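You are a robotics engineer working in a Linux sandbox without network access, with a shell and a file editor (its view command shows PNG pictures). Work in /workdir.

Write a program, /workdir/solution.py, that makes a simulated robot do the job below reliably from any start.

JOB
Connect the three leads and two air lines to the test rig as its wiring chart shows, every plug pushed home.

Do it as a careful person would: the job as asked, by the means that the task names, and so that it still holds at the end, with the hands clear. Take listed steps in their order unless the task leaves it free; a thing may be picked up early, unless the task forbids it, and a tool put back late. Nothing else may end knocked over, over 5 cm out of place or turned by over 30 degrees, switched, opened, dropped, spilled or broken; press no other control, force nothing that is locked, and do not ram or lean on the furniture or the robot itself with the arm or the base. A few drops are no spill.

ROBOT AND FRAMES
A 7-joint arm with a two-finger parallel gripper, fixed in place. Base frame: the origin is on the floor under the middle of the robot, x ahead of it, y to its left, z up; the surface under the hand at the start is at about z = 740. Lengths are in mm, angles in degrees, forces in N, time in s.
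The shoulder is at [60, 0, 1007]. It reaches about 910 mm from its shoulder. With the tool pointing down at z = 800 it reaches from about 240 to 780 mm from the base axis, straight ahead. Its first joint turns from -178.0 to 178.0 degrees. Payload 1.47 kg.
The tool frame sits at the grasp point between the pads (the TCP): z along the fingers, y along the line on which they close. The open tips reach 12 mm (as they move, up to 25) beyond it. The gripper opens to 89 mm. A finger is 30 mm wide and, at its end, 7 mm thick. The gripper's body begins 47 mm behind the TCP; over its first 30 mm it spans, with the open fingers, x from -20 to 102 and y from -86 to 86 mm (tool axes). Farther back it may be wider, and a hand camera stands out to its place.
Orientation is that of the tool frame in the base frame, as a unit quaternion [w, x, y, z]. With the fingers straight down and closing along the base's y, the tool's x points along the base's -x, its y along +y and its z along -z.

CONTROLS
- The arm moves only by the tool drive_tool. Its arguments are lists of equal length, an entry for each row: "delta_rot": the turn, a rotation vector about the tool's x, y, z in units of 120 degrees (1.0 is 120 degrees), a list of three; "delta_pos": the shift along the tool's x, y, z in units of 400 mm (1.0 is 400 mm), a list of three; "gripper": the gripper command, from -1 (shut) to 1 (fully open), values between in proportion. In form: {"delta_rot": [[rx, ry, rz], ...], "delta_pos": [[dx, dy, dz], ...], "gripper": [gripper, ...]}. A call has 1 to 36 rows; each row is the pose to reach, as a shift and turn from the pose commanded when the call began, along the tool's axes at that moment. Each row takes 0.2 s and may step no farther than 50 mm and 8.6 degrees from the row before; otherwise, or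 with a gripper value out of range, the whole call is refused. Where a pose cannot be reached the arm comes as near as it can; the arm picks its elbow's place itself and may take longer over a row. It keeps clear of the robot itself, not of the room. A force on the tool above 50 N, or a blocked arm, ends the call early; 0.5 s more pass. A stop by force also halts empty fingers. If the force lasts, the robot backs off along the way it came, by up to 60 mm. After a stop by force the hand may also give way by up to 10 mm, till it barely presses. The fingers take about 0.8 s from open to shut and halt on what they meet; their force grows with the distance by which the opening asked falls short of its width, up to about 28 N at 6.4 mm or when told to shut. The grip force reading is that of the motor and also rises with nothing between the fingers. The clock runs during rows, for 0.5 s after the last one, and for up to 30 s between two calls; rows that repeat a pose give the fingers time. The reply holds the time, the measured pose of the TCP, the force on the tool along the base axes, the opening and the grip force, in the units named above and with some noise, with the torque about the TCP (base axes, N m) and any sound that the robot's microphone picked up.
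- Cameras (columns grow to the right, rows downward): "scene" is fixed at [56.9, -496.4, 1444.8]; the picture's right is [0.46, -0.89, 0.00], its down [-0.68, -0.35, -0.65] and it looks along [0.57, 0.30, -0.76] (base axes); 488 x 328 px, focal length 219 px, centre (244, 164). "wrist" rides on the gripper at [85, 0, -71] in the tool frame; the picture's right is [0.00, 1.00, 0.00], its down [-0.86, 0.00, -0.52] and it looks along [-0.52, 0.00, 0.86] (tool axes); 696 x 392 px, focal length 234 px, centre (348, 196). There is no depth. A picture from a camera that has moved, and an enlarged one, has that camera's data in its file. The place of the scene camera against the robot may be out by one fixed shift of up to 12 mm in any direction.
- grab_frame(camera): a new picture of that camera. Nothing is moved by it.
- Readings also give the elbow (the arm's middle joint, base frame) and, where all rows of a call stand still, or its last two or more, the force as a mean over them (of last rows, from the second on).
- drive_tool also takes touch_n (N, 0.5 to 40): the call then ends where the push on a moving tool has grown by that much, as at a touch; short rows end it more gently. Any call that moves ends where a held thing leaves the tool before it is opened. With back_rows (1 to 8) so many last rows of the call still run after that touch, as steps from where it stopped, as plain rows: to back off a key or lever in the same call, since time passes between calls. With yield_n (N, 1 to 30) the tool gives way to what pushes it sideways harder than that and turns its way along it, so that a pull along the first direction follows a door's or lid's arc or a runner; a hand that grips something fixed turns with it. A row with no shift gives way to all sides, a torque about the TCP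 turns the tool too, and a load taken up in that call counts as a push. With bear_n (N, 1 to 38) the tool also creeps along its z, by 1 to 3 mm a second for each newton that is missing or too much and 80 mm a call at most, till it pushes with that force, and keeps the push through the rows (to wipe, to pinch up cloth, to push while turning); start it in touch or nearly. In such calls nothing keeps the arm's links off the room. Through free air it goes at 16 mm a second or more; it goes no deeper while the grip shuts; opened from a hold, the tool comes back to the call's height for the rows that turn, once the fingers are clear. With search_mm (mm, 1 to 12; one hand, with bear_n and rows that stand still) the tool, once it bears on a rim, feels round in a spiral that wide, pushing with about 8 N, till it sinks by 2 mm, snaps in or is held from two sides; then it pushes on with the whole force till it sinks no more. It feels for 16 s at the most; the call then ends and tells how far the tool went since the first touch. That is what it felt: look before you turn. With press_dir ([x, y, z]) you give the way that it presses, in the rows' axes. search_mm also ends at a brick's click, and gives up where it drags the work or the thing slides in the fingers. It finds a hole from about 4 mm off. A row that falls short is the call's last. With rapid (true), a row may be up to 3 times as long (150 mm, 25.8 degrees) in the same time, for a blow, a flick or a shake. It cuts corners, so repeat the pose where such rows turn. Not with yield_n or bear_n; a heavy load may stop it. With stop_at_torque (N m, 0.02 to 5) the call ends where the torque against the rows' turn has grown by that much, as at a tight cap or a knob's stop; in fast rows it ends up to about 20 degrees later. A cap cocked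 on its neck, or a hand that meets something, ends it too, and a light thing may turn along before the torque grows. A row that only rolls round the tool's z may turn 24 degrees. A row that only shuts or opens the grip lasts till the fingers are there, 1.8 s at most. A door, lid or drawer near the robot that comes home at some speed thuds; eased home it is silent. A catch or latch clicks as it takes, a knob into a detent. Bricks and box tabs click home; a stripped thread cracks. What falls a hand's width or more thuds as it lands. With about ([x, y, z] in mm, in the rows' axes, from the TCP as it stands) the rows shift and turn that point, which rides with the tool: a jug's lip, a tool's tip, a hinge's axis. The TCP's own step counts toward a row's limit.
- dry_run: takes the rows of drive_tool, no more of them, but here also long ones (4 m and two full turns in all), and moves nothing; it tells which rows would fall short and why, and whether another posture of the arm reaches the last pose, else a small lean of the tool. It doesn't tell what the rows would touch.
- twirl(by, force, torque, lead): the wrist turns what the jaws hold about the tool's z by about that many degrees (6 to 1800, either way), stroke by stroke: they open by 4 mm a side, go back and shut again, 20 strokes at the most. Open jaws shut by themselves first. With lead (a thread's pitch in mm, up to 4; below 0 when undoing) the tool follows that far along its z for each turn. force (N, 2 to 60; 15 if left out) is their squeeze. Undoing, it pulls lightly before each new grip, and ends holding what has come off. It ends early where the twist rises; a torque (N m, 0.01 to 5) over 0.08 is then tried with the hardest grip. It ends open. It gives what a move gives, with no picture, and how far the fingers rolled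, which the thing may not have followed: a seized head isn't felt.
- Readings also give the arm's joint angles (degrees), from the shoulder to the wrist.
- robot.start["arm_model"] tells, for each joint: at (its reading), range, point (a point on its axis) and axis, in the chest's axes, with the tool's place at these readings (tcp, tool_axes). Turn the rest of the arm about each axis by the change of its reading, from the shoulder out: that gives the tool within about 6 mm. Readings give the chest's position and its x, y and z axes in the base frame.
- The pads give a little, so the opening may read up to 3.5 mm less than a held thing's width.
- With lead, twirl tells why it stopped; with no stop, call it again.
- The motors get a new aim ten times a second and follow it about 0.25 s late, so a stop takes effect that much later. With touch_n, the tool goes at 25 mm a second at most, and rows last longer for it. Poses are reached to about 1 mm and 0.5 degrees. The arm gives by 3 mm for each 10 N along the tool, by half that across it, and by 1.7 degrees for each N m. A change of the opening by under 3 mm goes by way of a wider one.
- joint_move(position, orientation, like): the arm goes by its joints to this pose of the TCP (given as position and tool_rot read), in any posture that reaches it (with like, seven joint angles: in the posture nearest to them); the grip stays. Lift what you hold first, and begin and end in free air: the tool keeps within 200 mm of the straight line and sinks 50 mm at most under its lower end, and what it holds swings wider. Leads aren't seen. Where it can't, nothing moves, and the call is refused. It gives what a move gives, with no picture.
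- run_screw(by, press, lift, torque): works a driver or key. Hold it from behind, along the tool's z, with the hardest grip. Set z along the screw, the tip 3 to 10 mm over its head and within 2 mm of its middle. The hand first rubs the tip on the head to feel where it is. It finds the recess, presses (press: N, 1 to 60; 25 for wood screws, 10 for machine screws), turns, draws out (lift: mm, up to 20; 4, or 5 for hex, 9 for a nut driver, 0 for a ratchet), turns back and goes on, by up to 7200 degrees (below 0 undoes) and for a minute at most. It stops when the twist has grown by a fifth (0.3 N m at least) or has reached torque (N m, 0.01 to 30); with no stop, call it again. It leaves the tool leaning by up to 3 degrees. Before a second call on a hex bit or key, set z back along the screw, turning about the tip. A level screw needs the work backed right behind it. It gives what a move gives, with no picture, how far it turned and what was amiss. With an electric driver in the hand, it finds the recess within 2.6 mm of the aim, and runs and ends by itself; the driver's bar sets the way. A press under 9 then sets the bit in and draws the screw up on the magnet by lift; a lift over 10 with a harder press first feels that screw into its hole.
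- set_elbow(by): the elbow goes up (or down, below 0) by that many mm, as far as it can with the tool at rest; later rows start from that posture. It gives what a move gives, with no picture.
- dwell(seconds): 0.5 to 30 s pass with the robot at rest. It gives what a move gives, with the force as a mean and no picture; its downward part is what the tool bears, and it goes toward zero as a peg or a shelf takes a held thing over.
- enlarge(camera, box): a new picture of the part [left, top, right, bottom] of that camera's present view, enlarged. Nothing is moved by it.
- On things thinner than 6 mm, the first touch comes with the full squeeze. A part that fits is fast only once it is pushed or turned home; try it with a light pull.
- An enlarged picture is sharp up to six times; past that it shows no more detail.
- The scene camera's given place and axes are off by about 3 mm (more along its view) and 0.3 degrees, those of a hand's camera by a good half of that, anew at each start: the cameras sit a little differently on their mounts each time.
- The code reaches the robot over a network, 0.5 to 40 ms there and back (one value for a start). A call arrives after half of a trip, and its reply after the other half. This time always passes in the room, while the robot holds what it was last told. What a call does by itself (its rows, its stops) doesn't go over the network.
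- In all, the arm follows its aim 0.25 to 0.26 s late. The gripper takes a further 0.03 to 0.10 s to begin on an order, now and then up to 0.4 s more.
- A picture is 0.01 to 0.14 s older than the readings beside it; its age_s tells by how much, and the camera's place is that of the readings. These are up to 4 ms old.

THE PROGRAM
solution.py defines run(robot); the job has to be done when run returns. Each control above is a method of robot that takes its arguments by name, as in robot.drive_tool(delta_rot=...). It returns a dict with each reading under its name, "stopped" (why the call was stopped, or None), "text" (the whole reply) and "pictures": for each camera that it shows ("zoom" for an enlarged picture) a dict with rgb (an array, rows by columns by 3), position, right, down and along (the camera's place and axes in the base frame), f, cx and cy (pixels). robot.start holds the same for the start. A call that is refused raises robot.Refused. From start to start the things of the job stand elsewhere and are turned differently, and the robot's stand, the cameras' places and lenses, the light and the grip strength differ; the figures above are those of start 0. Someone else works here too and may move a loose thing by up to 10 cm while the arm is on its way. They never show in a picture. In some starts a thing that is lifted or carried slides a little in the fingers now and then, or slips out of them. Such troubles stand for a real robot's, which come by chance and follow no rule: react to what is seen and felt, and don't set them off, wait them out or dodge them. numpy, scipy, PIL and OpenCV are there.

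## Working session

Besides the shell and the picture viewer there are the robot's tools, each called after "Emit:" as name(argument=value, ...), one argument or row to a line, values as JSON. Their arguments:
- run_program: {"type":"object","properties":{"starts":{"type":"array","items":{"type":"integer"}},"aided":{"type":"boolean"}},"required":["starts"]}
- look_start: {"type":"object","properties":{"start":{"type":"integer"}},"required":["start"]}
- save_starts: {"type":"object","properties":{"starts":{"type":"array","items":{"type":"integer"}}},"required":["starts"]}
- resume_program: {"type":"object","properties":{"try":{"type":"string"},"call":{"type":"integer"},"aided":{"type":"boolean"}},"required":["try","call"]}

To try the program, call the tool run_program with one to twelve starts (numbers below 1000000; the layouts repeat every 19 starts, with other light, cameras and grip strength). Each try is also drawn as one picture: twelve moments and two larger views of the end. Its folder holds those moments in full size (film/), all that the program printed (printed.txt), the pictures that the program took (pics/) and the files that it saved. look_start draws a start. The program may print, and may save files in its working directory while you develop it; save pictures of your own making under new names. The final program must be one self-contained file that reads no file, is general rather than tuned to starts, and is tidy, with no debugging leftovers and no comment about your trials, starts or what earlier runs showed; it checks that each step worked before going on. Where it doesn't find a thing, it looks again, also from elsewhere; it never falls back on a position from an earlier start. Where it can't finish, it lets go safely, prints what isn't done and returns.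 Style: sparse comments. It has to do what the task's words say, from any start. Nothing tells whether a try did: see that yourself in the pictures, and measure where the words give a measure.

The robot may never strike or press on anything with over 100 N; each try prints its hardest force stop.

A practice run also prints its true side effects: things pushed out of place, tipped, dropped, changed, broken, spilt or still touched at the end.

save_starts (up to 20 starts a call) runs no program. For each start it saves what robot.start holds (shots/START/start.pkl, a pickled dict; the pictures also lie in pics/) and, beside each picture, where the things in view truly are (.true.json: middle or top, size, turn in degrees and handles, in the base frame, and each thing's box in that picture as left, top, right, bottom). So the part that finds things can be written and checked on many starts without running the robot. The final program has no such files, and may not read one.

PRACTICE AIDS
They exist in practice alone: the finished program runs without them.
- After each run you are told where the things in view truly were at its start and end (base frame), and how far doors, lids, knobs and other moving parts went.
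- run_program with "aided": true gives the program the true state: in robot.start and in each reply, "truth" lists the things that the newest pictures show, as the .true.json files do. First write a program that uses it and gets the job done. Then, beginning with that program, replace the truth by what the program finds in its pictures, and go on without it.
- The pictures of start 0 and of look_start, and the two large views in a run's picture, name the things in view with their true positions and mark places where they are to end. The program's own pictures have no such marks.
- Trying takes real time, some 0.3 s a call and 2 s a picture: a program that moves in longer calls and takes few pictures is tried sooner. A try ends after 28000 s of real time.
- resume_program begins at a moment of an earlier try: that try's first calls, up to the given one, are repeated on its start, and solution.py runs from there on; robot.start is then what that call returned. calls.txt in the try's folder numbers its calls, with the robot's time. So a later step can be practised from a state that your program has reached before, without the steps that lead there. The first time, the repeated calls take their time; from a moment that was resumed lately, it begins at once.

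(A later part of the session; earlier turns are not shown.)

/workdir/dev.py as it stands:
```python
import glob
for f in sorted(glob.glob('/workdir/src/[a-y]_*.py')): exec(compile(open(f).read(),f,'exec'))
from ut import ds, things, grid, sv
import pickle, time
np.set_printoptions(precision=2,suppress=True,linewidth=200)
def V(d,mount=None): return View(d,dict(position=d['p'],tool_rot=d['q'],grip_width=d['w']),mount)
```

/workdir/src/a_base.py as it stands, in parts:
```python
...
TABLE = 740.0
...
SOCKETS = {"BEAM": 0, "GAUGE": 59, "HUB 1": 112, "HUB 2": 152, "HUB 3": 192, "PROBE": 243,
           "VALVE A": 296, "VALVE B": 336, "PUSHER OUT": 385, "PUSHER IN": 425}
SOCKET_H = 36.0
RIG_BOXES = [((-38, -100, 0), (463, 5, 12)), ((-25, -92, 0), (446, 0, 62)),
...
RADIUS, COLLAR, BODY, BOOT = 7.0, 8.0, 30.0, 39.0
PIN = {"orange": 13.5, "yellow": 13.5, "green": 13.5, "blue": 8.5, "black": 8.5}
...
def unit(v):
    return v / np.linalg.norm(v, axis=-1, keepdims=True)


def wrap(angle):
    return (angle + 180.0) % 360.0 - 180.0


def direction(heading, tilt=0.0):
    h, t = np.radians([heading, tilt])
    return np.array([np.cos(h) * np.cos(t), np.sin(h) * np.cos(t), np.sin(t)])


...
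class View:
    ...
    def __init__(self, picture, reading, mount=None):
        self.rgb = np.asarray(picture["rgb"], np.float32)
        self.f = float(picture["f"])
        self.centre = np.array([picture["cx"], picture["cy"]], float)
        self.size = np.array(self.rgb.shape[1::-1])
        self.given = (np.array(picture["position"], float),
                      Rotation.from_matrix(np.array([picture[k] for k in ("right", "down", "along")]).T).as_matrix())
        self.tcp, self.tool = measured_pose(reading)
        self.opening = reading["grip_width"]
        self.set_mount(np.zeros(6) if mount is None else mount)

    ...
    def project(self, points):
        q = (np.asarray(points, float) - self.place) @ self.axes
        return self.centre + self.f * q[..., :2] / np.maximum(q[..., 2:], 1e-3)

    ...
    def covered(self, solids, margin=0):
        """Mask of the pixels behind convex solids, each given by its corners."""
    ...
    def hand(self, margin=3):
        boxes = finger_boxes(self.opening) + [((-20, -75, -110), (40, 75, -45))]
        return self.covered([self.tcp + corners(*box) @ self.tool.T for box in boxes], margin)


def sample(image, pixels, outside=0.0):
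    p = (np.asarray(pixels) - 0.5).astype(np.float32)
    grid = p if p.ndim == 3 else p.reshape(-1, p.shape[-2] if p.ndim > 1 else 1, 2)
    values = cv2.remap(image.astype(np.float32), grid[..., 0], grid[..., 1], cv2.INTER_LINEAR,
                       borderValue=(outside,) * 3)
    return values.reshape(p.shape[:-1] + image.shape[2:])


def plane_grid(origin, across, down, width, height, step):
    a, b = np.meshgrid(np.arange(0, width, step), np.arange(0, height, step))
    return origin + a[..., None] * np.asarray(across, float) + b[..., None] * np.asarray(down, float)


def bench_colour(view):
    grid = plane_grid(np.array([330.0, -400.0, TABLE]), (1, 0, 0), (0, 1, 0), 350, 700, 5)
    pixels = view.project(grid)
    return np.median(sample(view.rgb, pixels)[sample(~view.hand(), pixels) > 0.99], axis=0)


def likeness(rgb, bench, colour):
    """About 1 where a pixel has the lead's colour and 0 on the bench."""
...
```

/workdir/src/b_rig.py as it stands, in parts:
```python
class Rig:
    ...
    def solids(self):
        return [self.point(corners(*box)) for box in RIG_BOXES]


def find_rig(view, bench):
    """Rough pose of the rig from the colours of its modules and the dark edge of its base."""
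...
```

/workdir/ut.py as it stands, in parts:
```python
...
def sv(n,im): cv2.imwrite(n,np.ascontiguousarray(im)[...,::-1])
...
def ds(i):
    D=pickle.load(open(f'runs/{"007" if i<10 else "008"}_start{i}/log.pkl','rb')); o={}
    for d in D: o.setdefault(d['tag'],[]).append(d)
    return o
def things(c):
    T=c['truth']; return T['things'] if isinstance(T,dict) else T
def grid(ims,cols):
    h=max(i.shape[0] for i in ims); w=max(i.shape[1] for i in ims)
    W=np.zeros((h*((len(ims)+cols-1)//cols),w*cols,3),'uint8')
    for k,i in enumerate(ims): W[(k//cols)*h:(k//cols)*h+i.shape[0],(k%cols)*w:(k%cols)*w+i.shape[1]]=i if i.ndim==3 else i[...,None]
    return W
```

View /workdir/v/a.png

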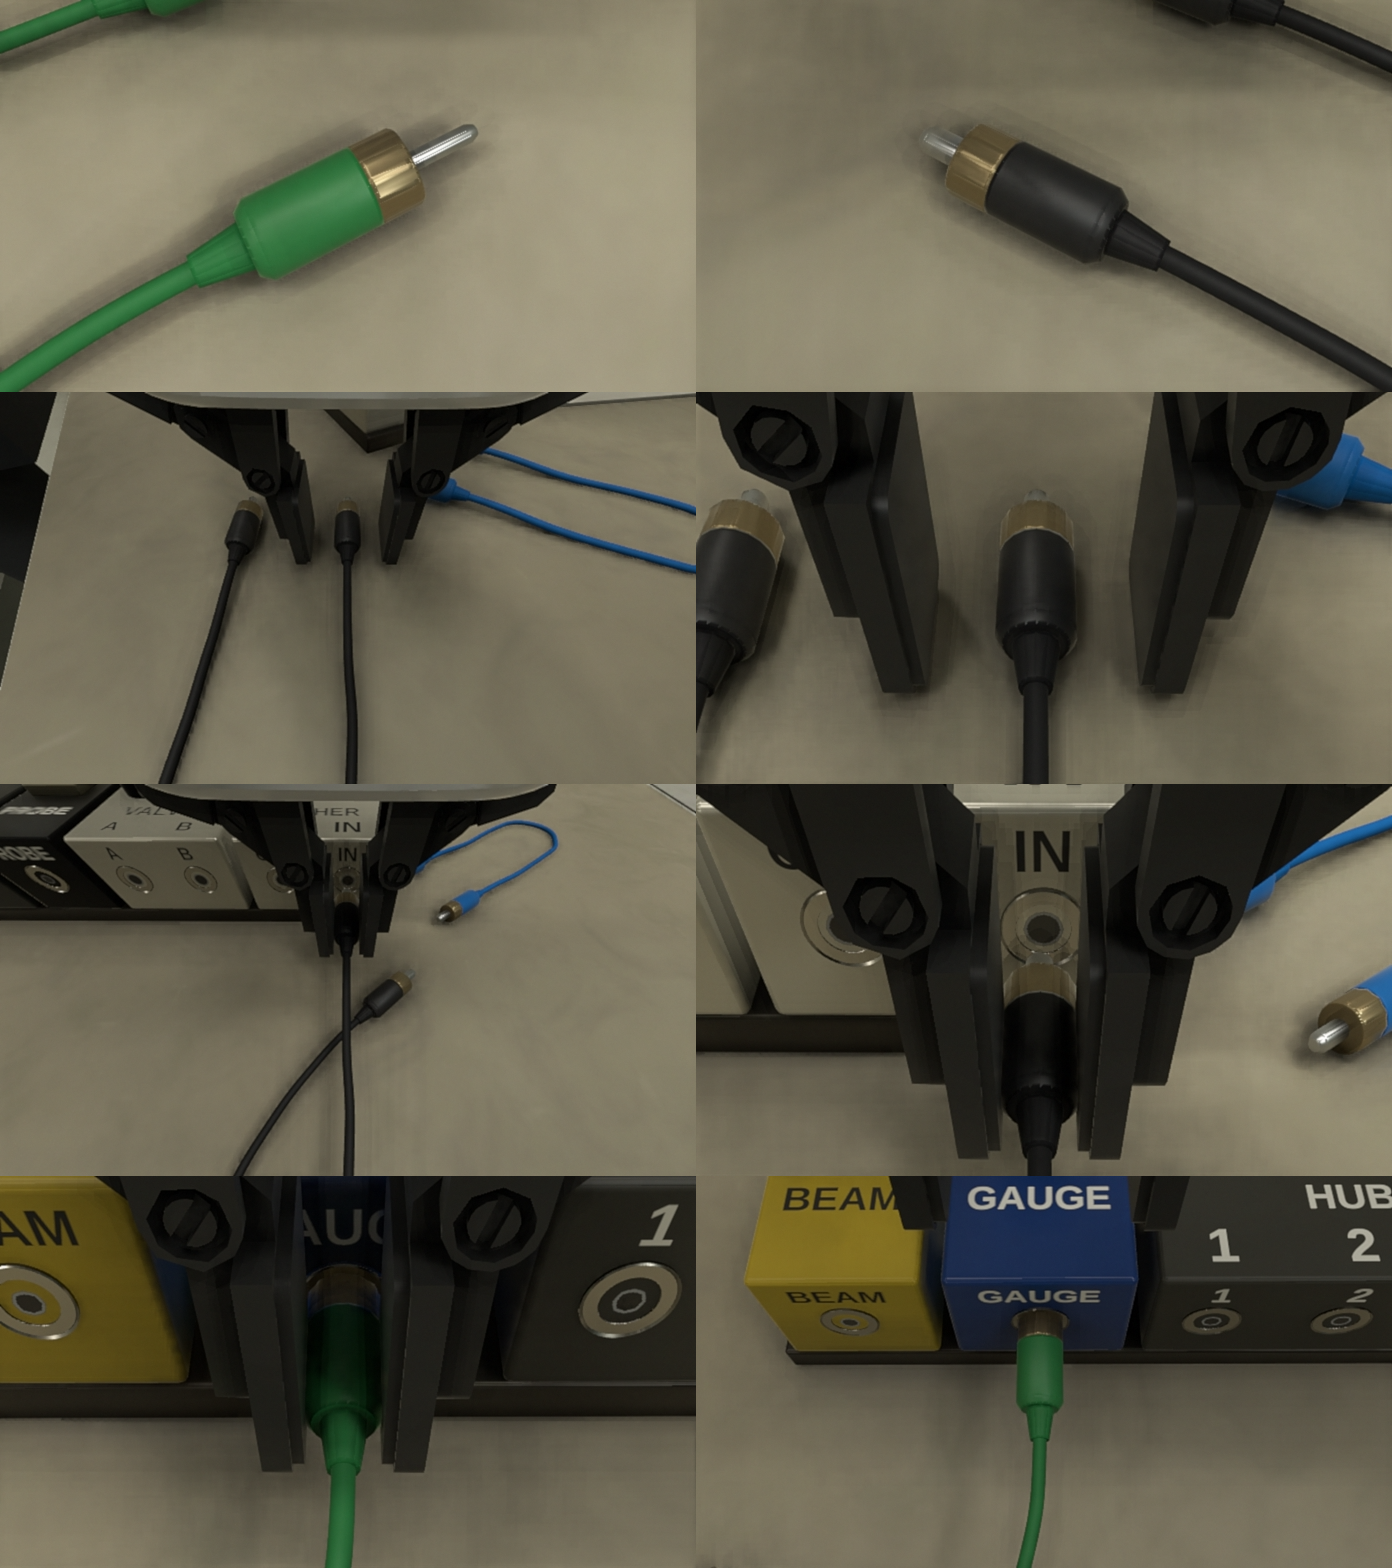

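```bash
cd /workdir; cat > t3.py <<'E'
from dev import *
# chart plane by photo-consistency
def chart(i):
    for t in things(ds(i)['over'][0]):
        if t['name']=='wiring chart': return t
from scipy.optimize import minimize
def rectc(v,t,off,lean,res=1.0):
    h=t['yaw']+90; f=direction(h); r=direction(h-90); up=direction(h,90-lean)
    o=np.array([*t['centre'][:2],740.])-off*f-220*r+340*up
    g=plane_grid(o,r,-up,440,350,res); px=v.project(g)
    return sample(v.rgb,px),sample(~v.hand(),px)>0.99
for i in (0,3,7):
    D=ds(i); t=chart(i); vs=[V(D[k][0]) for k in ('over','chart','left','right')]
    def cost(p):
        R=[rectc(v,t,*p,2) for v in vs]; c=0;n=0
        for a,b in itertools.combinations(R,2):
            m=a[1]&b[1]; m[:25]=0;m[-10:]=0;m[:,:10]=0;m[:,-10:]=0
            if m.sum()>500: c+=np.abs(a[0]-b[0])[m].sum(); n+=m.sum()
        return c/n
    best=min(((cost((o,l)),o,l) for o in range(70,110,5) for l in range(10,45,3)))
    r=minimize(cost,best[1:],method='Nelder-Mead'); print(i,t,r.x,r.fun)
im=[rectc(V(ds(i)['chart'][0]),chart(i),*r.x,0.65)[0].astype('uint8') for i in (3,7)]
sv('v/a.png',grid(im,2))
E
python t3.py
```

```text
0 {'name': 'wiring chart', 'centre': [762.0, -219.0, 873.0], 'size': [420.0, 193.0, 265.0], 'yaw': -108.0, 'tilt': 0, 'foot_top_z': [740.0, 1005.0]} [100.66  29.66] 34.18267005844137
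3 {'name': 'wiring chart', 'centre': [798.0, -36.0, 873.0], 'size': [420.0, 193.0, 265.0], 'yaw': -84.0, 'tilt': 0, 'foot_top_z': [740.0, 1005.0]} [102.52  31.23] 37.26903414433977
7 {'name': 'wiring chart', 'centre': [779.0, -146.0, 873.0], 'size': [420.0, 193.0, 265.0], 'yaw': -85.0, 'tilt': 0, 'foot_top_z': [740.0, 1005.0]} [98.9  30.29] 42.91739576898031
```

View /workdir/v/a.png

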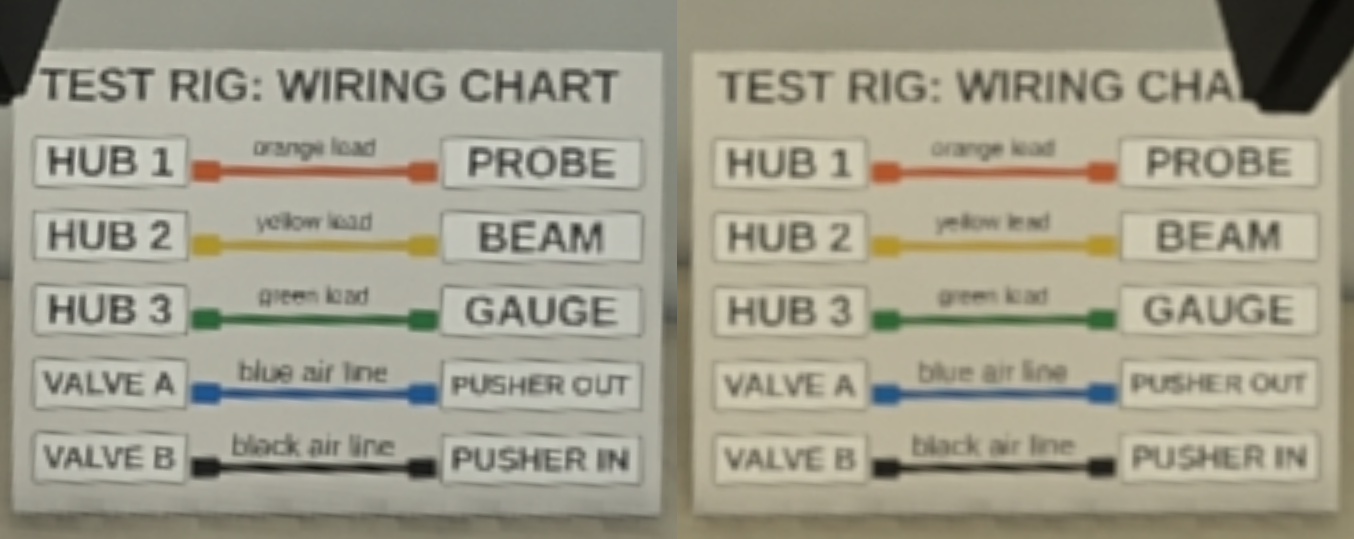

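```bash
cd /workdir; cat > src/c_chart.py <<'E'


class Chart:
    """The leaning board: a runs to the right from its middle, b up its slope."""
    ROWS = 228.0 - 48.0 * np.arange(5)
    LABELS = ((-194, -101), (71, 194))

    def __init__(self, x, y, heading):
        self.pose = np.array([x, y, heading], float)
        self.origin = np.array([x, y, TABLE])
        self.axes = np.array([direction(heading - 90), direction(heading, 60), direction(heading)])

    def point(self, a, b, back=0.0):
        return self.origin + np.stack(np.broadcast_arrays(a, b, back), -1) @ self.axes

    def solid(self):
        return np.array([self.point(a, b, back) for a in (-212, 212) for b, back in ((0, 0), (308, 0), (0, 200))])


def find_chart(view, bench, near=None):
    """Pose of the chart from its five coloured lines, in whatever order they come."""
    free = ~view.hand()
    inks = np.dstack([likeness(view.rgb, bench, colour) * free for colour in PIN])
    scale = view.f / 234
    thick = cv2.morphologyEx(inks, cv2.MORPH_OPEN, np.ones((int(12 * scale),) * 2, np.uint8))
    inks = np.ascontiguousarray(inks - thick)
    a = np.array([-91, -86, -80, -50, -15, 20, 50, 55, 61, -104, 74], float)
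    weights = np.array([1, 1, 1, 1, 1, 1, 1, 1, 1, -0.5, -0.5]) / 9

    def scores(poses, maps):
        values = np.zeros(len(poses))
        for heading in np.unique(poses[:, 2]):
            chosen = poses[:, 2] == heading
            points = Chart(0, 0, heading).point(a[None], Chart.ROWS[:, None]).reshape(-1, 3)
            pixels = view.project(points + (poses[chosen] * (1, 1, 0))[:, None])
            rows = np.array([sample(m, pixels).reshape(-1, 5, len(a)) @ weights for m in maps])
            values[chosen] = np.sqrt(np.maximum(rows.max(2), 0)).mean(0)
        return values

    def blurred(width):
        return [cv2.GaussianBlur(inks[..., k], (0, 0), width * scale) for k in range(len(PIN))]

    spans = ((520, 900), (-520, 360), (-40, 41)) if near is None else near.pose[:, None] + [(-110, 111), (-110, 111), (-20, 21)]
    poses = np.array(list(itertools.product(*(np.arange(*span, step) for span, step in zip(spans, (10, 20, 5))))), float)
    pose = poses[scores(poses, blurred(2.0)).argmax()]
    sharp = blurred(0.7)
    steps = np.array(list(itertools.product((0, -1, 1, -2, 2), repeat=3)))
    for size in (4, 4, 2, 1, 0.5):
        poses = pose + steps * (size, 1.5 * size, size / 2)
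        values = scores(poses, sharp)
        pose = poses[values.argmax()]
    return Chart(*pose) if values.max() > 0.45 else None


def word_shape(ink):
    """A word cut to its ink and scaled to a fixed size, and the same for its last letter."""
    def shape(part, size):
        rows, columns = (np.flatnonzero((part > 0.5).any(axis)) for axis in (1, 0))
        if not len(rows):
            return np.zeros(size[0] * size[1])
        part = cv2.resize(part[rows[0]:rows[-1] + 1, columns[0]:columns[-1] + 1], size, interpolation=cv2.INTER_AREA)
        part = cv2.GaussianBlur(part, (0, 0), 1.3)
        return unit((part - part.mean()).ravel() + 1e-6)

    inked = np.flatnonzero((ink > 0.5).any(0))
    gaps = np.diff(inked)
    tail = inked[gaps.argmax() + 1] if len(gaps) else 0
    return shape(ink, (80, 16)), shape(ink[:, tail:], (14, 16))


def printed(word):
    ink = np.zeros((90, 520), np.uint8)
    cv2.putText(ink, word, (10, 65), cv2.FONT_HERSHEY_SIMPLEX, 2.0, 255, 7, cv2.LINE_AA)
    return word_shape(ink.astype(np.float32) / 255)


def read_chart(view, chart):
    """The two sockets of each colour, or None where the chart is hidden or makes no sense."""
    names, colours = list(SOCKETS), list(PIN)
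    models = [printed(name) for name in names]
    hidden = view.hand()
    paper = np.median(sample(view.rgb, view.project(chart.point(np.arange(-60, 40, 5)[None], Chart.ROWS[:, None] - 11))), (0, 1))
    inks = [likeness(view.rgb, paper, colour) for colour in colours]
    word_fit, colour_fit = [], []
    for row in Chart.ROWS:
        icons = view.project(chart.point(np.array([-89.0, -83.0, 52.0, 58.0]), row))
        colour_fit.append([sample(ink, icons).mean() for ink in inks])
        for left, right in Chart.LABELS:
            pixels = view.project(chart.point(np.arange(left, right, 0.4)[None], row + 7 - np.arange(-12, 12, 0.4)[:, None]))
            if sample(hidden, pixels, 1.0).max() > 0:
                return None
            shade = sample(view.rgb.mean(-1), pixels)
            dark, light = np.percentile(shade, (3, 80))
            whole, tail = word_shape(np.clip((light - shade) / max(light - dark, 1.0), 0, 1).astype(np.float32))
            word_fit.append([whole @ w + (0.5 * tail @ t if " " in name else 0.5 * whole @ w)
                             for name, (w, t) in zip(names, models)])
    word_fit, colour_fit = np.array(word_fit), np.array(colour_fit)
    words, row_colours = (linear_sum_assignment(-fit)[1] for fit in (word_fit, colour_fit))
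    read_chart.dbg = word_fit, colour_fit  # DEBUG
    if word_fit[np.arange(10), words].min() < 0.3 or colour_fit[np.arange(5), row_colours].min() < 0.3:
        return None
    wiring = {colours[c]: (names[words[2 * k]], names[words[2 * k + 1]]) for k, c in enumerate(row_colours)}
    sensible = all((name in AIR_SOCKETS) == (colour in AIR_LINES) for colour, pair in wiring.items() for name in pair)
    return wiring if sensible else None
E
python - <<'E'
import re
s=open('/workdir/src/a_base.py').read()
s=s.replace('''SOCKET_H = 36.0''','''AIR_SOCKETS = ("VALVE A", "VALVE B", "PUSHER OUT", "PUSHER IN")
AIR_LINES = ("blue", "black")
SOCKET_H = 36.0''')
open('/workdir/src/a_base.py','w').write(s)
E
cat > t4.py <<'E'
from dev import *
ims=[]
for i in (0,):
  D=ds(i)
  for d in D['grip']+D['left']:
    w=V(d); im=w.rgb.copy(); m=w.hand(0); e=cv2.Canny(m.astype('uint8')*255,1,2)>0; im[e]=(255,0,0)
    ims.append(cv2.resize(im[::-1,::-1][:196,100:596].astype('uint8'),None,fx=1.5,fy=1.5)); print(d['w'])
sv('v/a.png',grid(ims,2))
E
python t4.py
```

```text
0.0
14.1
30.7
88.7
```

View /workdir/v/a.png

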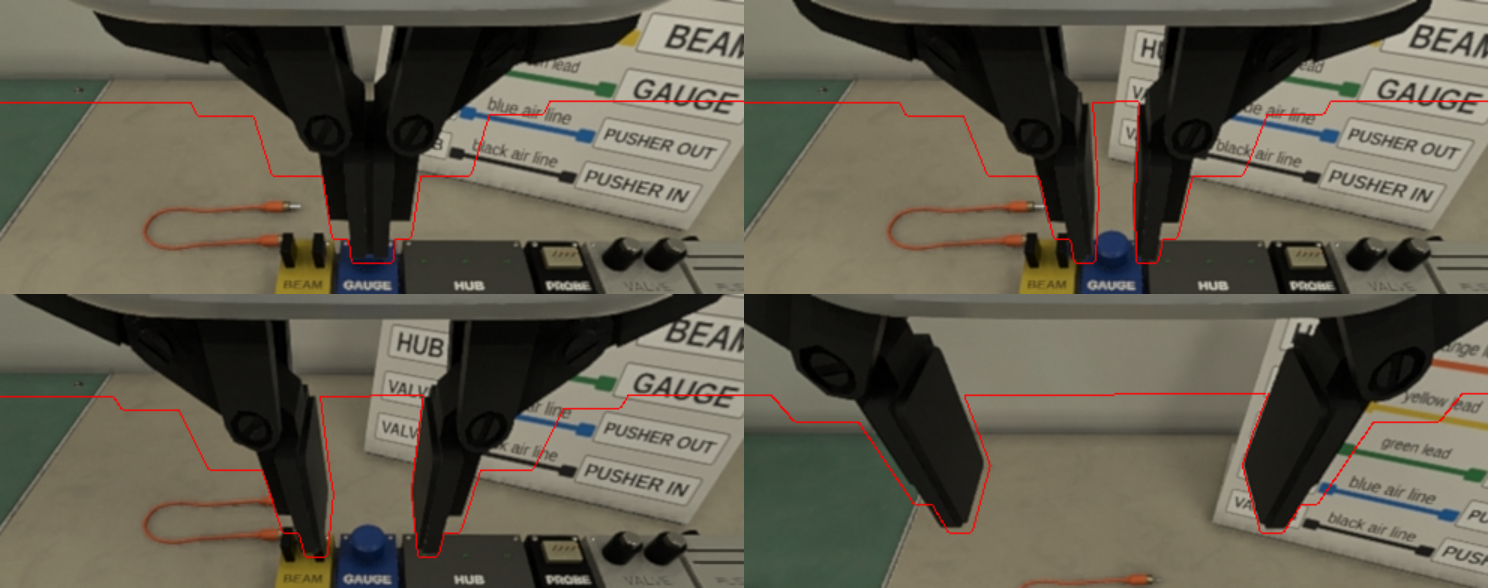

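```bash
cd /workdir; sed -i 's/\[((-20, -75, -110), (40, 75, -45))\]/[((-20, -50, -110), (26, 50, -46))]/' src/a_base.py
cat > t3.py <<'E'
from dev import *
ims=[]
for i in range(19):
    D=ds(i); t=[t for t in things(D['over'][0]) if t['name']=='wiring chart'][0]
    h=t['yaw']+90; tr=np.array([*(np.array(t['centre'])-100*direction(h))[:2],h])
    v=V(D['chart'][0]); b=bench_colour(V(D['over'][0])); t0=time.time(); c=find_chart(v,b); t0=time.time()-t0
    if c is None: print(i,None); continue
    d=D['chart'][0]; z=V(dict(D['chartzoom'][0],p=d['p'],q=d['q'],w=d['w']))
    c2=find_chart(z,b,c); read_chart.dbg=None
    w=read_chart(z,c2) if c2 else None
    o=[find_chart(V(D[k][0]),b,c) for k in ('over','left','right')]
    s=''
    if read_chart.dbg:
        F,C=read_chart.dbg; r,k=linear_sum_assignment(-F); best=F[r,k].sum()
        mar=min(F[a,k[a]]+F[b_,k[b_]]-F[a,k[b_]]-F[b_,k[a]] for a in range(10) for b_ in range(a))
        s='min %.2f margin %.2f col %.2f'%(F[r,k].min(),mar,np.diag(C).min())
    print(i,'%.1fs'%t0,c.pose-tr,c2 and c2.pose-tr,[x and np.abs(x.pose-tr).max().round() for x in o],w=={'orange':('HUB 1','PROBE'),'yellow':('HUB 2','BEAM'),'green':('HUB 3','GAUGE'),'blue':('VALVE A','PUSHER OUT'),'black':('VALVE B','PUSHER IN')},s)
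E
python t3.py | sed 's/np.float64//g'
```

```text
0 0.4s [ 2.11  2.1  -1.  ] [ 2.11  1.1  -0.5 ] [(4.0), (2.0), (3.0)] False min 0.56 margin 0.12 col 1.00
1 0.3s [ 5.5  -1.5   0.25] [ 5.5  -1.75  0.5 ] [(4.0), (6.0), (3.0)] False Traceback (most recent call last):
  File "/workdir/t3.py", line 4, in <module>
    D=ds(i); t=[t for t in things(D['over'][0]) if t['name']=='wiring chart'][0]
               ~~~~~~~~~~~~~~~~~~~~~~~~~~~~~~~~~~~~~~~~~~~~~~~~~~~~~~~~~~~~~~^^^
IndexError: list index out of range
```

```bash
cd /workdir; sed -i "s/t=\[t for t in things(D\['over'\]\[0\])/t=[t for k in ('chart','over','left','right') for t in things(D[k][0])/" t3.py; sed -i "s/min(),mar,np.diag(C).min())/min(),mar,np.diag(C).min())+str(k)/" t3.py; python t3.py | sed 's/np.float64//g'
```

```text
0 0.4s [ 2.11  2.1  -1.  ] [ 2.11  1.1  -0.5 ] [(4.0), (2.0), (3.0)] False min 0.56 margin 0.12 col 1.00[4 5 3 0 2 1 6 8 7 9]
1 0.3s [ 5.5  -1.5   0.25] [ 5.5  -1.75  0.5 ] [(4.0), (6.0), (3.0)] False 
2 0.3s [ 4.   -0.25  0.  ] [ 4.5   0.25 -0.25] [(2.0), (4.0), (4.0)] False 
3 0.3s [ 1.45  1.2  -0.25] [ 1.95  1.45 -0.25] [(2.0), (1.0), None] False min 0.56 margin 0.08 col 0.99[4 5 3 0 2 1 6 8 7 9]
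4 0.3s [ 5.76 -0.48  0.  ] [ 6.26 -0.73  0.25] [(5.0), (4.0), None] False min 0.56 margin 0.12 col 1.00[4 5 3 0 2 1 6 8 7 9]
5 0.4s [4.31 3.71 0.5 ] [3.81 3.46 0.5 ] [(7.0), (5.0), None] False 
6 0.4s [ 7.94 -1.01  0.  ] [ 8.44 -0.76 -0.25] [(8.0), (6.0), (9.0)] False min 0.56 margin 0.06 col 1.00[4 5 3 0 2 1 6 8 7 9]
7 0.3s [ 2.12 -1.53  0.5 ] [ 2.12 -1.28  0.75] [(1.0), None, (2.0)] False 
8 0.3s [-1.23  1.86  0.  ] [-1.23  1.61 -0.25] [(2.0), (2.0), (2.0)] False min 0.59 margin 0.10 col 1.00[4 5 3 0 2 1 6 8 7 9]
9 0.3s [ 2.03  1.33 -0.25] [2.53 1.58 0.  ] [(2.0), (4.0), (6.0)] False min 0.56 margin 0.02 col 0.99[4 5 3 0 2 1 6 8 7 9]
10 0.3s [ 0.03 -0.42  0.  ] [-0.47 -0.67  0.  ] [(2.0), (2.0), (1.0)] False min 0.58 margin 0.05 col 1.00[4 5 3 0 2 1 6 8 7 9]
11 0.3s [ 3.61 -2.65 -0.25] [ 4.11 -2.9  -0.25] [(5.0), (6.0), (3.0)] False min 0.56 margin 0.12 col 1.00[4 5 3 0 2 1 6 8 7 9]
12 0.3s [-1.02  2.5   0.  ] [-1.02  2.75 -0.25] [(3.0), (1.0), (8.0)] False min 0.60 margin 0.08 col 1.00[4 5 3 0 2 1 6 8 7 9]Traceback (most recent call last):
  File "/workdir/t3.py", line 4, in <module>
    D=ds(i); t=[t for k in ('chart','over','left','right') for t in things(D[k][0]) if t['name']=='wiring chart'][0]
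               ~~~~~~~~~~~~~~~~~~~~~~~~~~~~~~~~~~~~~~~~~~~~~~~~~~~~~~~~~~~~~~~~~~~~~~~~~~~~~~~~~~~~~~~~~~~~~~~~~~^^^
IndexError: list index out of range
```

```bash
cd /workdir; cat > t4.py <<'E'
from dev import *
from PIL import ImageFont, Image, ImageDraw
import PIL; print(PIL.__version__, ImageFont.load_default(40))
i=0; D=ds(i); b=bench_colour(V(D['over'][0])); d=D['chart'][0]; z=V(dict(D['chartzoom'][0],p=d['p'],q=d['q'],w=d['w'])); c=find_chart(z,b,find_chart(V(d),b))
ims=[]
names=['HUB 1','PROBE','HUB 2','BEAM','HUB 3','GAUGE','VALVE A','PUSHER OUT','VALVE B','PUSHER IN']; k=0
def sh(v,s): v=v.reshape(s); return cv2.resize(((v-v.min())/(np.ptp(v))*255).astype('uint8'),None,fx=3,fy=3)
for row in Chart.ROWS:
    for left,right in Chart.LABELS:
        px=z.project(c.point(np.arange(left, right, 0.4)[None], row + 7 - np.arange(-12, 12, 0.4)[:, None]))
        shade=sample(z.rgb.mean(-1),px); dark,light=np.percentile(shade,(3,80)); ink=np.clip((light-shade)/(light-dark),0,1).astype('f4')
        w,t=word_shape(ink); W,T=printed(names[k])
        im=Image.new('L',(320,60)); ImageDraw.Draw(im).text((5,5),names[k],fill=255,font=ImageFont.load_default(44),stroke_width=1,stroke_fill=255); k+=1
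        ims+=[(ink*255).astype('uint8'),np.hstack([sh(w,(16,80)),sh(t,(16,14))]),np.hstack([sh(W,(16,80)),sh(T,(16,14))]),np.array(im)]
sv('v/a.png',grid(ims,4))
E
python t4.py
```

```text
12.3.0 <PIL.ImageFont.FreeTypeFont object at 0x7f3b6a87fcb0>
```

View /workdir/v/a.png

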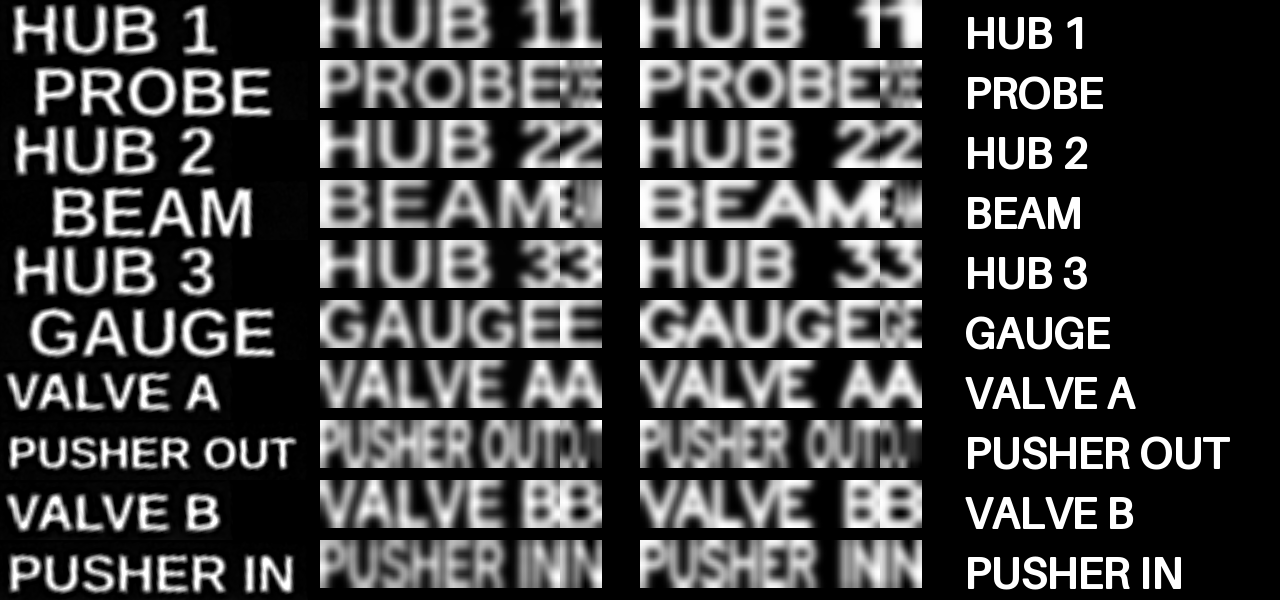

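```bash
cd /workdir; python - <<'E'
s=open('src/c_chart.py').read()
a=s.index('def word_shape'); b=s.index('def read_chart')
s=s[:a]+'''def word_shape(ink):
    """A word cut to its ink and scaled to a fixed size."""
    rows, columns = (np.flatnonzero((ink > 0.5).any(axis)) for axis in (1, 0))
    if not len(rows):
        return np.zeros(64 * 16)
    ink = cv2.resize(ink[rows[0]:rows[-1] + 1, columns[0]:columns[-1] + 1], (64, 16), interpolation=cv2.INTER_AREA)
    ink = cv2.GaussianBlur(ink, (0, 0), 1.2)
    return unit((ink - ink.mean()).ravel() + 1e-6)


def word_match(ink, word):
    matches = []
    for font in (cv2.FONT_HERSHEY_SIMPLEX, cv2.FONT_HERSHEY_DUPLEX, cv2.FONT_HERSHEY_COMPLEX):
        model = cv2.putText(np.zeros((90, 320), np.uint8), word, (10, 65), font, 2.0, 255, 5, cv2.LINE_AA)
        matches.append(word_shape(ink) @ word_shape(model.astype(np.float32) / 255))
    return max(matches)


def label_match(ink, name):
    inked = np.flatnonzero((ink > 0.5).any(0))
    if " " not in name or len(inked) < 2:
        return word_match(ink, name)
    space = inked[np.diff(inked).argmax()] + 1
    return np.mean([word_match(part, word) for part, word in zip(np.hsplit(ink, [space]), name.split())])


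'''+s[b:]
s=s.replace("    models = [printed(name) for name in names]\n","")
a=s.index("            whole, tail ="); b=s.index("    word_fit, colour_fit = np.array")
s=s[:a]+'''            ink = np.clip((light - shade) / max(light - dark, 1.0), 0, 1).astype(np.float32)
            word_fit.append([label_match(ink, name) for name in names])
'''+s[b:]
s=s.replace("np.arange(-12, 12, 0.4)","np.arange(-12.5, 12.5, 0.4)")
open('src/c_chart.py','w').write(s)
s=open('t3.py').read()
s=s.replace("D=ds(i); t=[t for k in ('chart','over','left','right') for t in things(D[k][0]) if t['name']=='wiring chart'][0]","D=ds(i); t=([t for k in ('chart','over','left','right') for t in things(D[k][0]) if t['name']=='wiring chart']+[dict(centre=[0,0,0],yaw=0)])[0]").replace("+str(k)","").replace("c.pose-tr,c2 and c2.pose-tr,[x and np.abs(x.pose-tr).max().round() for x in o]","c2 and c2.pose,[x and np.abs(x.pose-c.pose).max().round() for x in o]")
open('t3.py','w').write(s)
E
python t3.py | sed 's/np.float64//g'
```

```text
0 0.5s [ 669.  -187.   -18.5] [(2.0), (2.0), (0.0)] True min 0.87 margin 0.34 col 1.00
1 0.3s [708.5   52.25   0.5 ] [(2.0), (1.0), (2.0)] False 
2 0.3s [719.5   75.25  -0.25] [(2.0), (4.0), (0.0)] False 
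3 0.4s [700.5  -45.     5.75] [(0.0), (2.0), None] True min 0.89 margin 0.36 col 0.99
4 0.4s [665.5  -38.75  -3.75] [(1.0), (2.0), None] True min 0.89 margin 0.33 col 1.00
5 0.3s [733.    87.25 -11.5 ] [(3.0), (2.0), None] False 
6 0.3s [ 690.5  -244.25    1.75] [(1.0), (2.0), (2.0)] True min 0.86 margin 0.37 col 1.00
7 0.3s [ 681.5  -156.      5.75] [(2.0), None, (0.0)] False 
8 0.3s [699.   -44.75  -9.25] [(1.0), (1.0), (0.0)] True min 0.89 margin 0.35 col 1.00
9 0.3s [725.5 -94.5  -8. ] [(0.0), (2.0), (5.0)] True min 0.87 margin 0.35 col 0.99
10 0.3s [676.5   47.25  -8.  ] [(2.0), (2.0), (1.0)] True min 0.86 margin 0.34 col 1.00
11 0.3s [ 639.   -101.    -18.25] [(2.0), (3.0), (1.0)] True min 0.90 margin 0.35 col 1.00
12 0.3s [631.    50.     0.75] [(2.0), (2.0), (6.0)] True min 0.87 margin 0.35 col 1.00
13 0.3s [774.   -87.    -3.25] [(0.0), (7.0), (6.0)] True min 0.86 margin 0.35 col 0.99
14 0.3s [ 676.   -141.25    5.75] [(0.0), (102.0), (1.0)] True min 0.88 margin 0.36 col 1.00
15 0.3s [ 632.5  -261.25    1.25] [(0.0), (2.0), (1.0)] False 
16 0.3s [ 645.  -122.    -0.5] [(0.0), (0.0), (0.0)] True min 0.88 margin 0.35 col 1.00
17 0.3s [604.5  17.5  -7. ] [(2.0), (2.0), (2.0)] True min 0.88 margin 0.34 col 1.00
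18 0.3s [ 676.5  -233.75   15.  ] [(2.0), (2.0), (4.0)] False 
```

```bash
cd /workdir; cat > src/d_plug.py <<'E'


class Plug:
    """A plug's pose: the middle of its collar's front, and the heading and tilt of its pin."""

    def __init__(self, colour, pose, score=0.0):
        self.colour, self.pose, self.score = colour, np.array(pose, float), score
        self.front, self.heading, self.tilt = self.pose[:3], wrap(self.pose[3]), self.pose[4]
        self.axis = direction(self.heading, self.tilt)
        self.axes = np.array([-self.axis, direction(self.heading + 90), direction(self.heading, self.tilt + 90)])
        self.middle = self.front - (COLLAR + BODY) / 2 * self.axis

    def point(self, local):
        return self.front + local @ self.axes


# Where a plug shows its colour and where it does not: (back from the front, sideways, toward the camera, weight).
PLUG_SPOTS = np.array([(t, s, np.sqrt(49 - s * s), 1 / 16) for t in (11, 16, 21, 26) for s in (-4.5, 0, 4.5)]
                      + [(t, 0, 2.5, 1 / 16) for t in (33, 36, 39, 43)]
                      + [(t, s, 0, -1 / 20) for t in (11, 16, 21, 26) for s in (-10.5, 10.5)]
                      + [(t, s, 0, -1 / 16) for t in (39, 44) for s in (-7, 7)]
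                      + [(t, s, np.sqrt(49 - s * s), -1 / 12) for t in (1.5, 4.5) for s in (-4, 0, 4)])


def plug_scores(view, shade, middles, axes):
    """How well each pose matches a colour map: 1 at best."""
    fronts = middles + (COLLAR + BODY) / 2 * axes
    side = unit(np.cross(axes, view.place - middles))
    frames = np.stack([-axes, side, np.cross(side, axes)], 1)
    return sample(shade, view.project(fronts[:, None] + PLUG_SPOTS[:, :3] @ frames)) @ PLUG_SPOTS[:, 3]


def spot_plugs(view, shade, colour, height=TABLE + RADIUS):
    """Rough poses of the plugs of one colour that lie at about this height, best first."""
    grid = plane_grid(np.array([200.0, -700.0, height]), (1, 0, 0), (0, 1, 0), 700, 1300, 1.5)
    solid = (sample(shade, view.project(grid)) > 0.5).astype(np.uint8)
    depth = cv2.distanceTransform(solid, cv2.DIST_L2, 5) * 1.5
    count, labels, stats, centres = cv2.connectedComponentsWithStats((depth > 4.4).astype(np.uint8))
    seeds = []
    for k in range(1, count):
        inside = np.where(labels == k, cv2.GaussianBlur(depth, (0, 0), 2), 0)
        while inside.max() > 0 and depth[labels == k].max() < 18 and len(seeds) < 40:
            i, j = np.unravel_index(inside.argmax(), inside.shape)
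            seeds.append(grid[i, j])
            cv2.circle(inside, (int(j), int(i)), 10, 0, -1)
    shifts = np.array(list(itertools.product(np.arange(-9, 10, 1.5), np.arange(-9, 10, 1.5), [0], range(0, 360, 8))))
    axes = np.array([direction(h) for h in range(360)])[shifts[:, 3].astype(int)]
    found = []
    for seed in seeds:
        values = plug_scores(view, shade, seed + shifts[:, :3], axes)
        k = values.argmax()
        front = seed + shifts[k, :3] + (COLLAR + BODY) / 2 * axes[k]
        found.append(Plug(colour, [*front, shifts[k, 3], 0], values[k]))
    return distinct([plug for plug in found if plug.score > 0.4])


def distinct(plugs):
    kept = []
    for plug in sorted(plugs, key=lambda p: -p.score):
        if all(np.linalg.norm((plug.middle - other.middle)[:2]) > 13 for other in kept):
            kept.append(plug)
    return kept


def outline(view, plug):
    """Points (in the plug's axes) on the edge of its coloured part, with the outward normals in the picture."""
    angles = np.radians(np.arange(0, 360, 7.5))

    def ring(back, radius):
        return np.column_stack([np.full(len(angles), back), radius * np.cos(angles), radius * np.sin(angles)])

    def hull(points):
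        pixels = view.project(plug.point(points)).astype(np.float32)
        order = cv2.convexHull(pixels, returnPoints=False).ravel()
        return points[order], pixels[order]

    barrel = hull(np.vstack([ring(COLLAR, RADIUS), ring(BODY - 2.0, RADIUS), ring(BODY, RADIUS - 1.3)]))
    boot = hull(np.vstack([ring(BODY, 4.0), ring(BOOT, 2.6)]))
    scale = view.f / np.linalg.norm(view.place - plug.middle)
    points, normals = [], []
    for (corner, pixels), (_, other), open_end in ((barrel, boot, COLLAR), (boot, barrel, BOOT)):
        for a, b, p, q in zip(corner, np.roll(corner, -1, 0), pixels, np.roll(pixels, -1, 0)):
            count = int(np.ceil(np.linalg.norm(b - a) / 1.5))
            for share in (np.arange(count) + 0.5) / count:
                pixel = p + share * (q - p)
                if not a[0] == b[0] == open_end and cv2.pointPolygonTest(other, tuple(map(float, pixel)), True) < -scale:
                    normal = unit(np.array([q[1] - p[1], p[0] - q[0]]))
                    points.append(a + share * (b - a))
                    normals.append(normal * np.sign(normal @ (pixel - pixels.mean(0))))
    rim = ring(COLLAR, RADIUS)
    pixels = view.project(plug.point(rim))
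    ahead = view.project(plug.point(rim - (1, 0, 0))) - pixels
    tangents = unit(np.roll(pixels, -1, 0) - np.roll(pixels, 1, 0))
    facing = (unit((rim * (0, 1, 1)) @ plug.axes) * unit(view.place - plug.point(rim))).sum(1) > 0.3
    for point, tangent, forward in zip(rim[facing], tangents[facing], ahead[facing]):
        normal = np.array([tangent[1], -tangent[0]])
        points.append(point)
        normals.append(normal * np.sign(normal @ forward))
    return np.array(points), np.array(normals), scale


def find_edges(view, shade, hidden, plug, reach):
    """Looks across the plug's outline for the steps where its colour ends."""
    points, normals, scale = outline(view, plug)
    step = max(0.08 * scale, 0.2)
    side = int(np.ceil(max(0.8 * scale, 1.2) / step))
    half = int(max(reach * scale, 1.5) / step) + side + 1
    start = view.project(plug.point(points))
    lines = start[:, None] + step * np.arange(-half, half + 1)[:, None] * normals[:, None]
    colour = sample(shade, lines)
    change = np.linalg.norm(np.gradient(sample(view.smooth, lines), axis=1), axis=-1)
    drop = np.clip(np.roll(colour, side, 1) - np.roll(colour, -side, 1), 0, 0.5)
    strength = (change * drop * (sample(hidden, lines, 1.0) == 0))[:, side:-side]
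    rows, peak = np.arange(len(points)), strength[:, 1:-1].argmax(1) + 1
    a, b, c = (strength[rows, peak + k] for k in (-1, 0, 1))
    shift = peak + side - half + np.clip((a - c) / np.minimum(2 * (a - 2 * b + c), -1e-9), -0.5, 0.5)
    visible = sample(hidden, start, 1.0) == 0
    good = visible & (drop[rows, peak + side] > 0.25)
    return points[good], normals[good], (start + step * shift[:, None] * normals)[good], scale, visible.sum()


def fit_plug(plug, looks, anchor, slack):
    """Refines a plug's pose from its outline in one or more looks, each (view, colour map, hidden pixels).

    The pose is drawn gently toward anchor, by slack in each of its five values. Its score is the share of the
    outline that was found where it should be.
    """
    for reach in (4.0, 3.0, 2.0, 1.2, 0.8):
        edges = [(view, *find_edges(view, shade, hidden, plug, reach)) for view, shade, hidden in looks]

        def misses(pose):
            trial = Plug(plug.colour, pose)
            return np.concatenate([((view.project(trial.point(points)) - pixels) * normals).sum(1) / scale
                                   for view, points, normals, pixels, scale, _ in edges])

        def residuals(pose):
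            return np.concatenate([misses(pose), (pose - anchor) / slack * 0.5])

        pose = least_squares(residuals, plug.pose, loss="cauchy", f_scale=reach / 4, max_nfev=12).x
        plug = Plug(plug.colour, pose, (np.abs(misses(pose)) < 0.6).sum() / max(sum(edge[-1] for edge in edges), 25))
    return plug
E
python - <<'E'
s=open('/workdir/src/a_base.py').read()
s=s.replace('''        self.f = float(picture["f"])''','''        self.smooth = cv2.GaussianBlur(np.sqrt(self.rgb), (0, 0), 0.8)
        self.f = float(picture["f"])''')
open('/workdir/src/a_base.py','w').write(s)
E
cat > t5.py <<'E'
from dev import *
def tplugs(D):
    o={}
    for k in ('over','left','right','chart'):
        for t in things(D[k][0]):
            if 'plug' in t['name']:
                c=t['name'].split()[0]; h=t['yaw']+90; o[(c,tuple(t['centre']))]=Plug(c,[*(np.array(t['centre'])+(16 if c in AIR_LINES else 13)*direction(h)),h,0])
    return list(o.values())
import sys
if __name__=='__main__':
  E=[]
  for i in range(19):
    D=ds(i); T=tplugs(D); v0=V(D['over'][0]); b=bench_colour(v0); rig=find_rig(v0,b); ch=find_chart(V(D['chart'][0]),b)
    s=''; t0=time.time(); seen=set()
    for k in ('left','right'):
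        v=V(D[k][0]); hid=v.hand()|v.covered(rig.solids()+[ch.solid()],2)
        for c in PIN:
            sh=likeness(v.rgb,b,c)*~hid
            for p in spot_plugs(v,sh,c):
                t=min((t for t in T if t.colour==c),key=lambda t:np.linalg.norm(t.middle-p.middle),default=None)
                if t is None or np.linalg.norm(t.middle-p.middle)>15: s+=f' FALSE {k} {c} {p.middle[:2].round()} {p.score:.2f};'
                else:
                    seen.add(id(t)); e=wrap(p.heading-t.heading); E.append((np.linalg.norm(t.middle-p.middle),abs(e),p.score))
                    if abs(e)>20: s+=f' HEAD {k} {c} {p.middle[:2].round()} {e:.0f} {p.score:.2f};'
    s+=''.join(f' MISS {t.colour} {t.middle.round()};' for t in T if id(t) not in seen)
    print(i,'%.1f'%(time.time()-t0),len(T),s)
  print(np.percentile(E,[5,50,95],axis=0))
E
python t5.py
```

```text
0 1.0 10  FALSE right black [380. 122.] 0.53; FALSE right black [ 467. -428.] 0.51; FALSE right black [404.  21.] 0.49; MISS yellow [328. 151. 747.];
1 0.8 10  HEAD left black [ 410. -326.] -166 0.94; HEAD left black [ 364. -295.] -174 0.85; FALSE right black [431. 220.] 0.58;
2 0.8 10  HEAD right black [ 365. -384.] 162 0.79; FALSE right black [431. 120.] 0.60; FALSE right black [498. 269.] 0.59; FALSE right black [479. 146.] 0.52; FALSE right black [680. 186.] 0.49;
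3 1.2 10  HEAD left black [ 359. -199.] 159 0.66; FALSE left black [ 365. -213.] 0.58; FALSE left black [ 377. -242.] 0.53; FALSE left black [425. 298.] 0.52; FALSE left black [440. 190.] 0.51; FALSE left black [ 638. -318.] 0.50; HEAD right orange [664. 274.] 158 0.46; FALSE right black [432. 188.] 0.83; HEAD right black [ 360. -204.] 159 0.77; FALSE right black [656. 236.] 0.55; FALSE right black [605. 235.] 0.46; MISS black [ 307. -210.  747.];
4 1.1 10  FALSE right black [694. 274.] 0.61; FALSE right black [460. 242.] 0.61; MISS orange [644. 280. 747.];
5 1.0 10  HEAD left black [ 503. -406.] -173 0.82; HEAD left black [ 460. -372.] -173 0.80; FALSE right orange [662. 317.] 0.57; FALSE right yellow [532. 264.] 0.63; FALSE right black [488. 214.] 0.58;
6 1.3 10  HEAD left black [ 366. -304.] 169 0.80; HEAD right black [ 366. -313.] 161 0.74; FALSE right black [407. 116.] 0.50; FALSE right black [458. 134.] 0.48; FALSE right black [707.  82.] 0.43; FALSE right black [664.  47.] 0.42; MISS green [301.  37. 747.]; MISS black [ 309. -328.  747.];
7 0.9 10  HEAD left black [ 384. -229.] 165 0.71; FALSE left black [ 392. -205.] 0.57; FALSE left black [ 414. -340.] 0.54; HEAD right black [ 389. -236.] -155 0.69; FALSE right black [362. 112.] 0.58; FALSE right black [622. 168.] 0.55; FALSE right black [414. 125.] 0.54; MISS green [327. 236. 747.]; MISS black [ 329. -229.  747.];
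8 1.1 10  HEAD left black [ 372. -274.] 146 0.71; FALSE left black [ 442. -274.] 0.68; FALSE left black [ 407. -229.] 0.66; HEAD left black [ 418. -242.] 146 0.64; FALSE right black [628. 258.] 0.60; MISS yellow [581. 170. 747.];
9 0.9 10  FALSE right yellow [570. 215.] 0.54; FALSE right yellow [582. 251.] 0.50; FALSE right black [488. 136.] 0.67; FALSE right black [544. 108.] 0.63; FALSE right black [503. 258.] 0.55;
10 0.8 10  HEAD left black [ 340. -212.] 165 0.77; FALSE left black [ 340. -190.] 0.71; FALSE left black [ 674. -277.] 0.50; MISS green [309. 268. 747.]; MISS black [ 286. -228.  747.];
11 0.9 10  HEAD left black [ 362. -292.] 169 0.88; HEAD left black [ 416. -301.] 161 0.73; FALSE left black [488. 154.] 0.48; FALSE left black [503. 155.] 0.47; FALSE right orange [659. 366.] 0.43; FALSE right black [698. 196.] 0.50; FALSE right black [646. 188.] 0.46; MISS green [331. 104. 747.];
12 0.9 10  FALSE left black [746. 428.] 0.81; HEAD left black [ 352. -271.] 164 0.75; FALSE left black [724. 412.] 0.74; FALSE left black [ 358. -244.] 0.61; FALSE left black [484. 208.] 0.44; FALSE left black [ 646. -312.] 0.40; HEAD right yellow [425. 222.] 167 0.50; FALSE right black [430. 206.] 0.55; FALSE right black [868. 566.] 0.52; FALSE right black [848. 546.] 0.42; FALSE right black [880. 575.] 0.41; MISS green [289. 214. 747.]; MISS black [ 298. -270.  747.];
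13 0.8 10  HEAD left black [ 492. -397.] -168 0.69; FALSE right black [434. 185.] 0.76; FALSE right black [620. 230.] 0.62;
14 0.9 10  HEAD left black [ 426. -289.] -160 0.82; HEAD left black [ 476. -314.] -160 0.78; FALSE left black [ 436. -268.] 0.53; HEAD right yellow [458. 245.] -167 0.64; HEAD right black [ 473. -319.] 160 0.76; FALSE right black [450. 226.] 0.70; FALSE right black [500. 204.] 0.63; FALSE right black [692. 124.] 0.62; MISS orange [653. 169. 747.];
15 0.9 10  FALSE left orange [610. 113.] 0.57; FALSE left black [ 508. -410.] 0.45; FALSE left black [650. 602.] 0.42; FALSE left black [432. 590.] 0.42; HEAD right black [ 452. -416.] -159 0.79; FALSE right black [480.  40.] 0.55; FALSE right black [492.  50.] 0.54; FALSE right black [494. 170.] 0.54; FALSE right black [550. 162.] 0.51; MISS orange [617.  96. 747.];
16 0.9 10  HEAD left black [ 380. -306.] 173 0.74; FALSE left black [ 496. -391.] 0.70; HEAD left black [ 431. -283.] 149 0.67; FALSE left black [ 426. -260.] 0.67; MISS green [328. 119. 747.]; MISS orange [577. 147. 747.];
17 0.9 10  HEAD left black [ 388. -322.] -177 0.68; FALSE left black [476. 258.] 0.43;
18 0.7 10  HEAD left blue [ 448. -362.] -174 0.41; HEAD left black [ 348. -283.] 162 0.83; FALSE right black [626. 182.] 0.55; MISS green [333. 194. 747.]; MISS black [ 293. -307.  747.];
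[[  0.75   0.     0.62]
 [  3.08   2.     0.77]
 [  8.04 164.65   0.89]]
```

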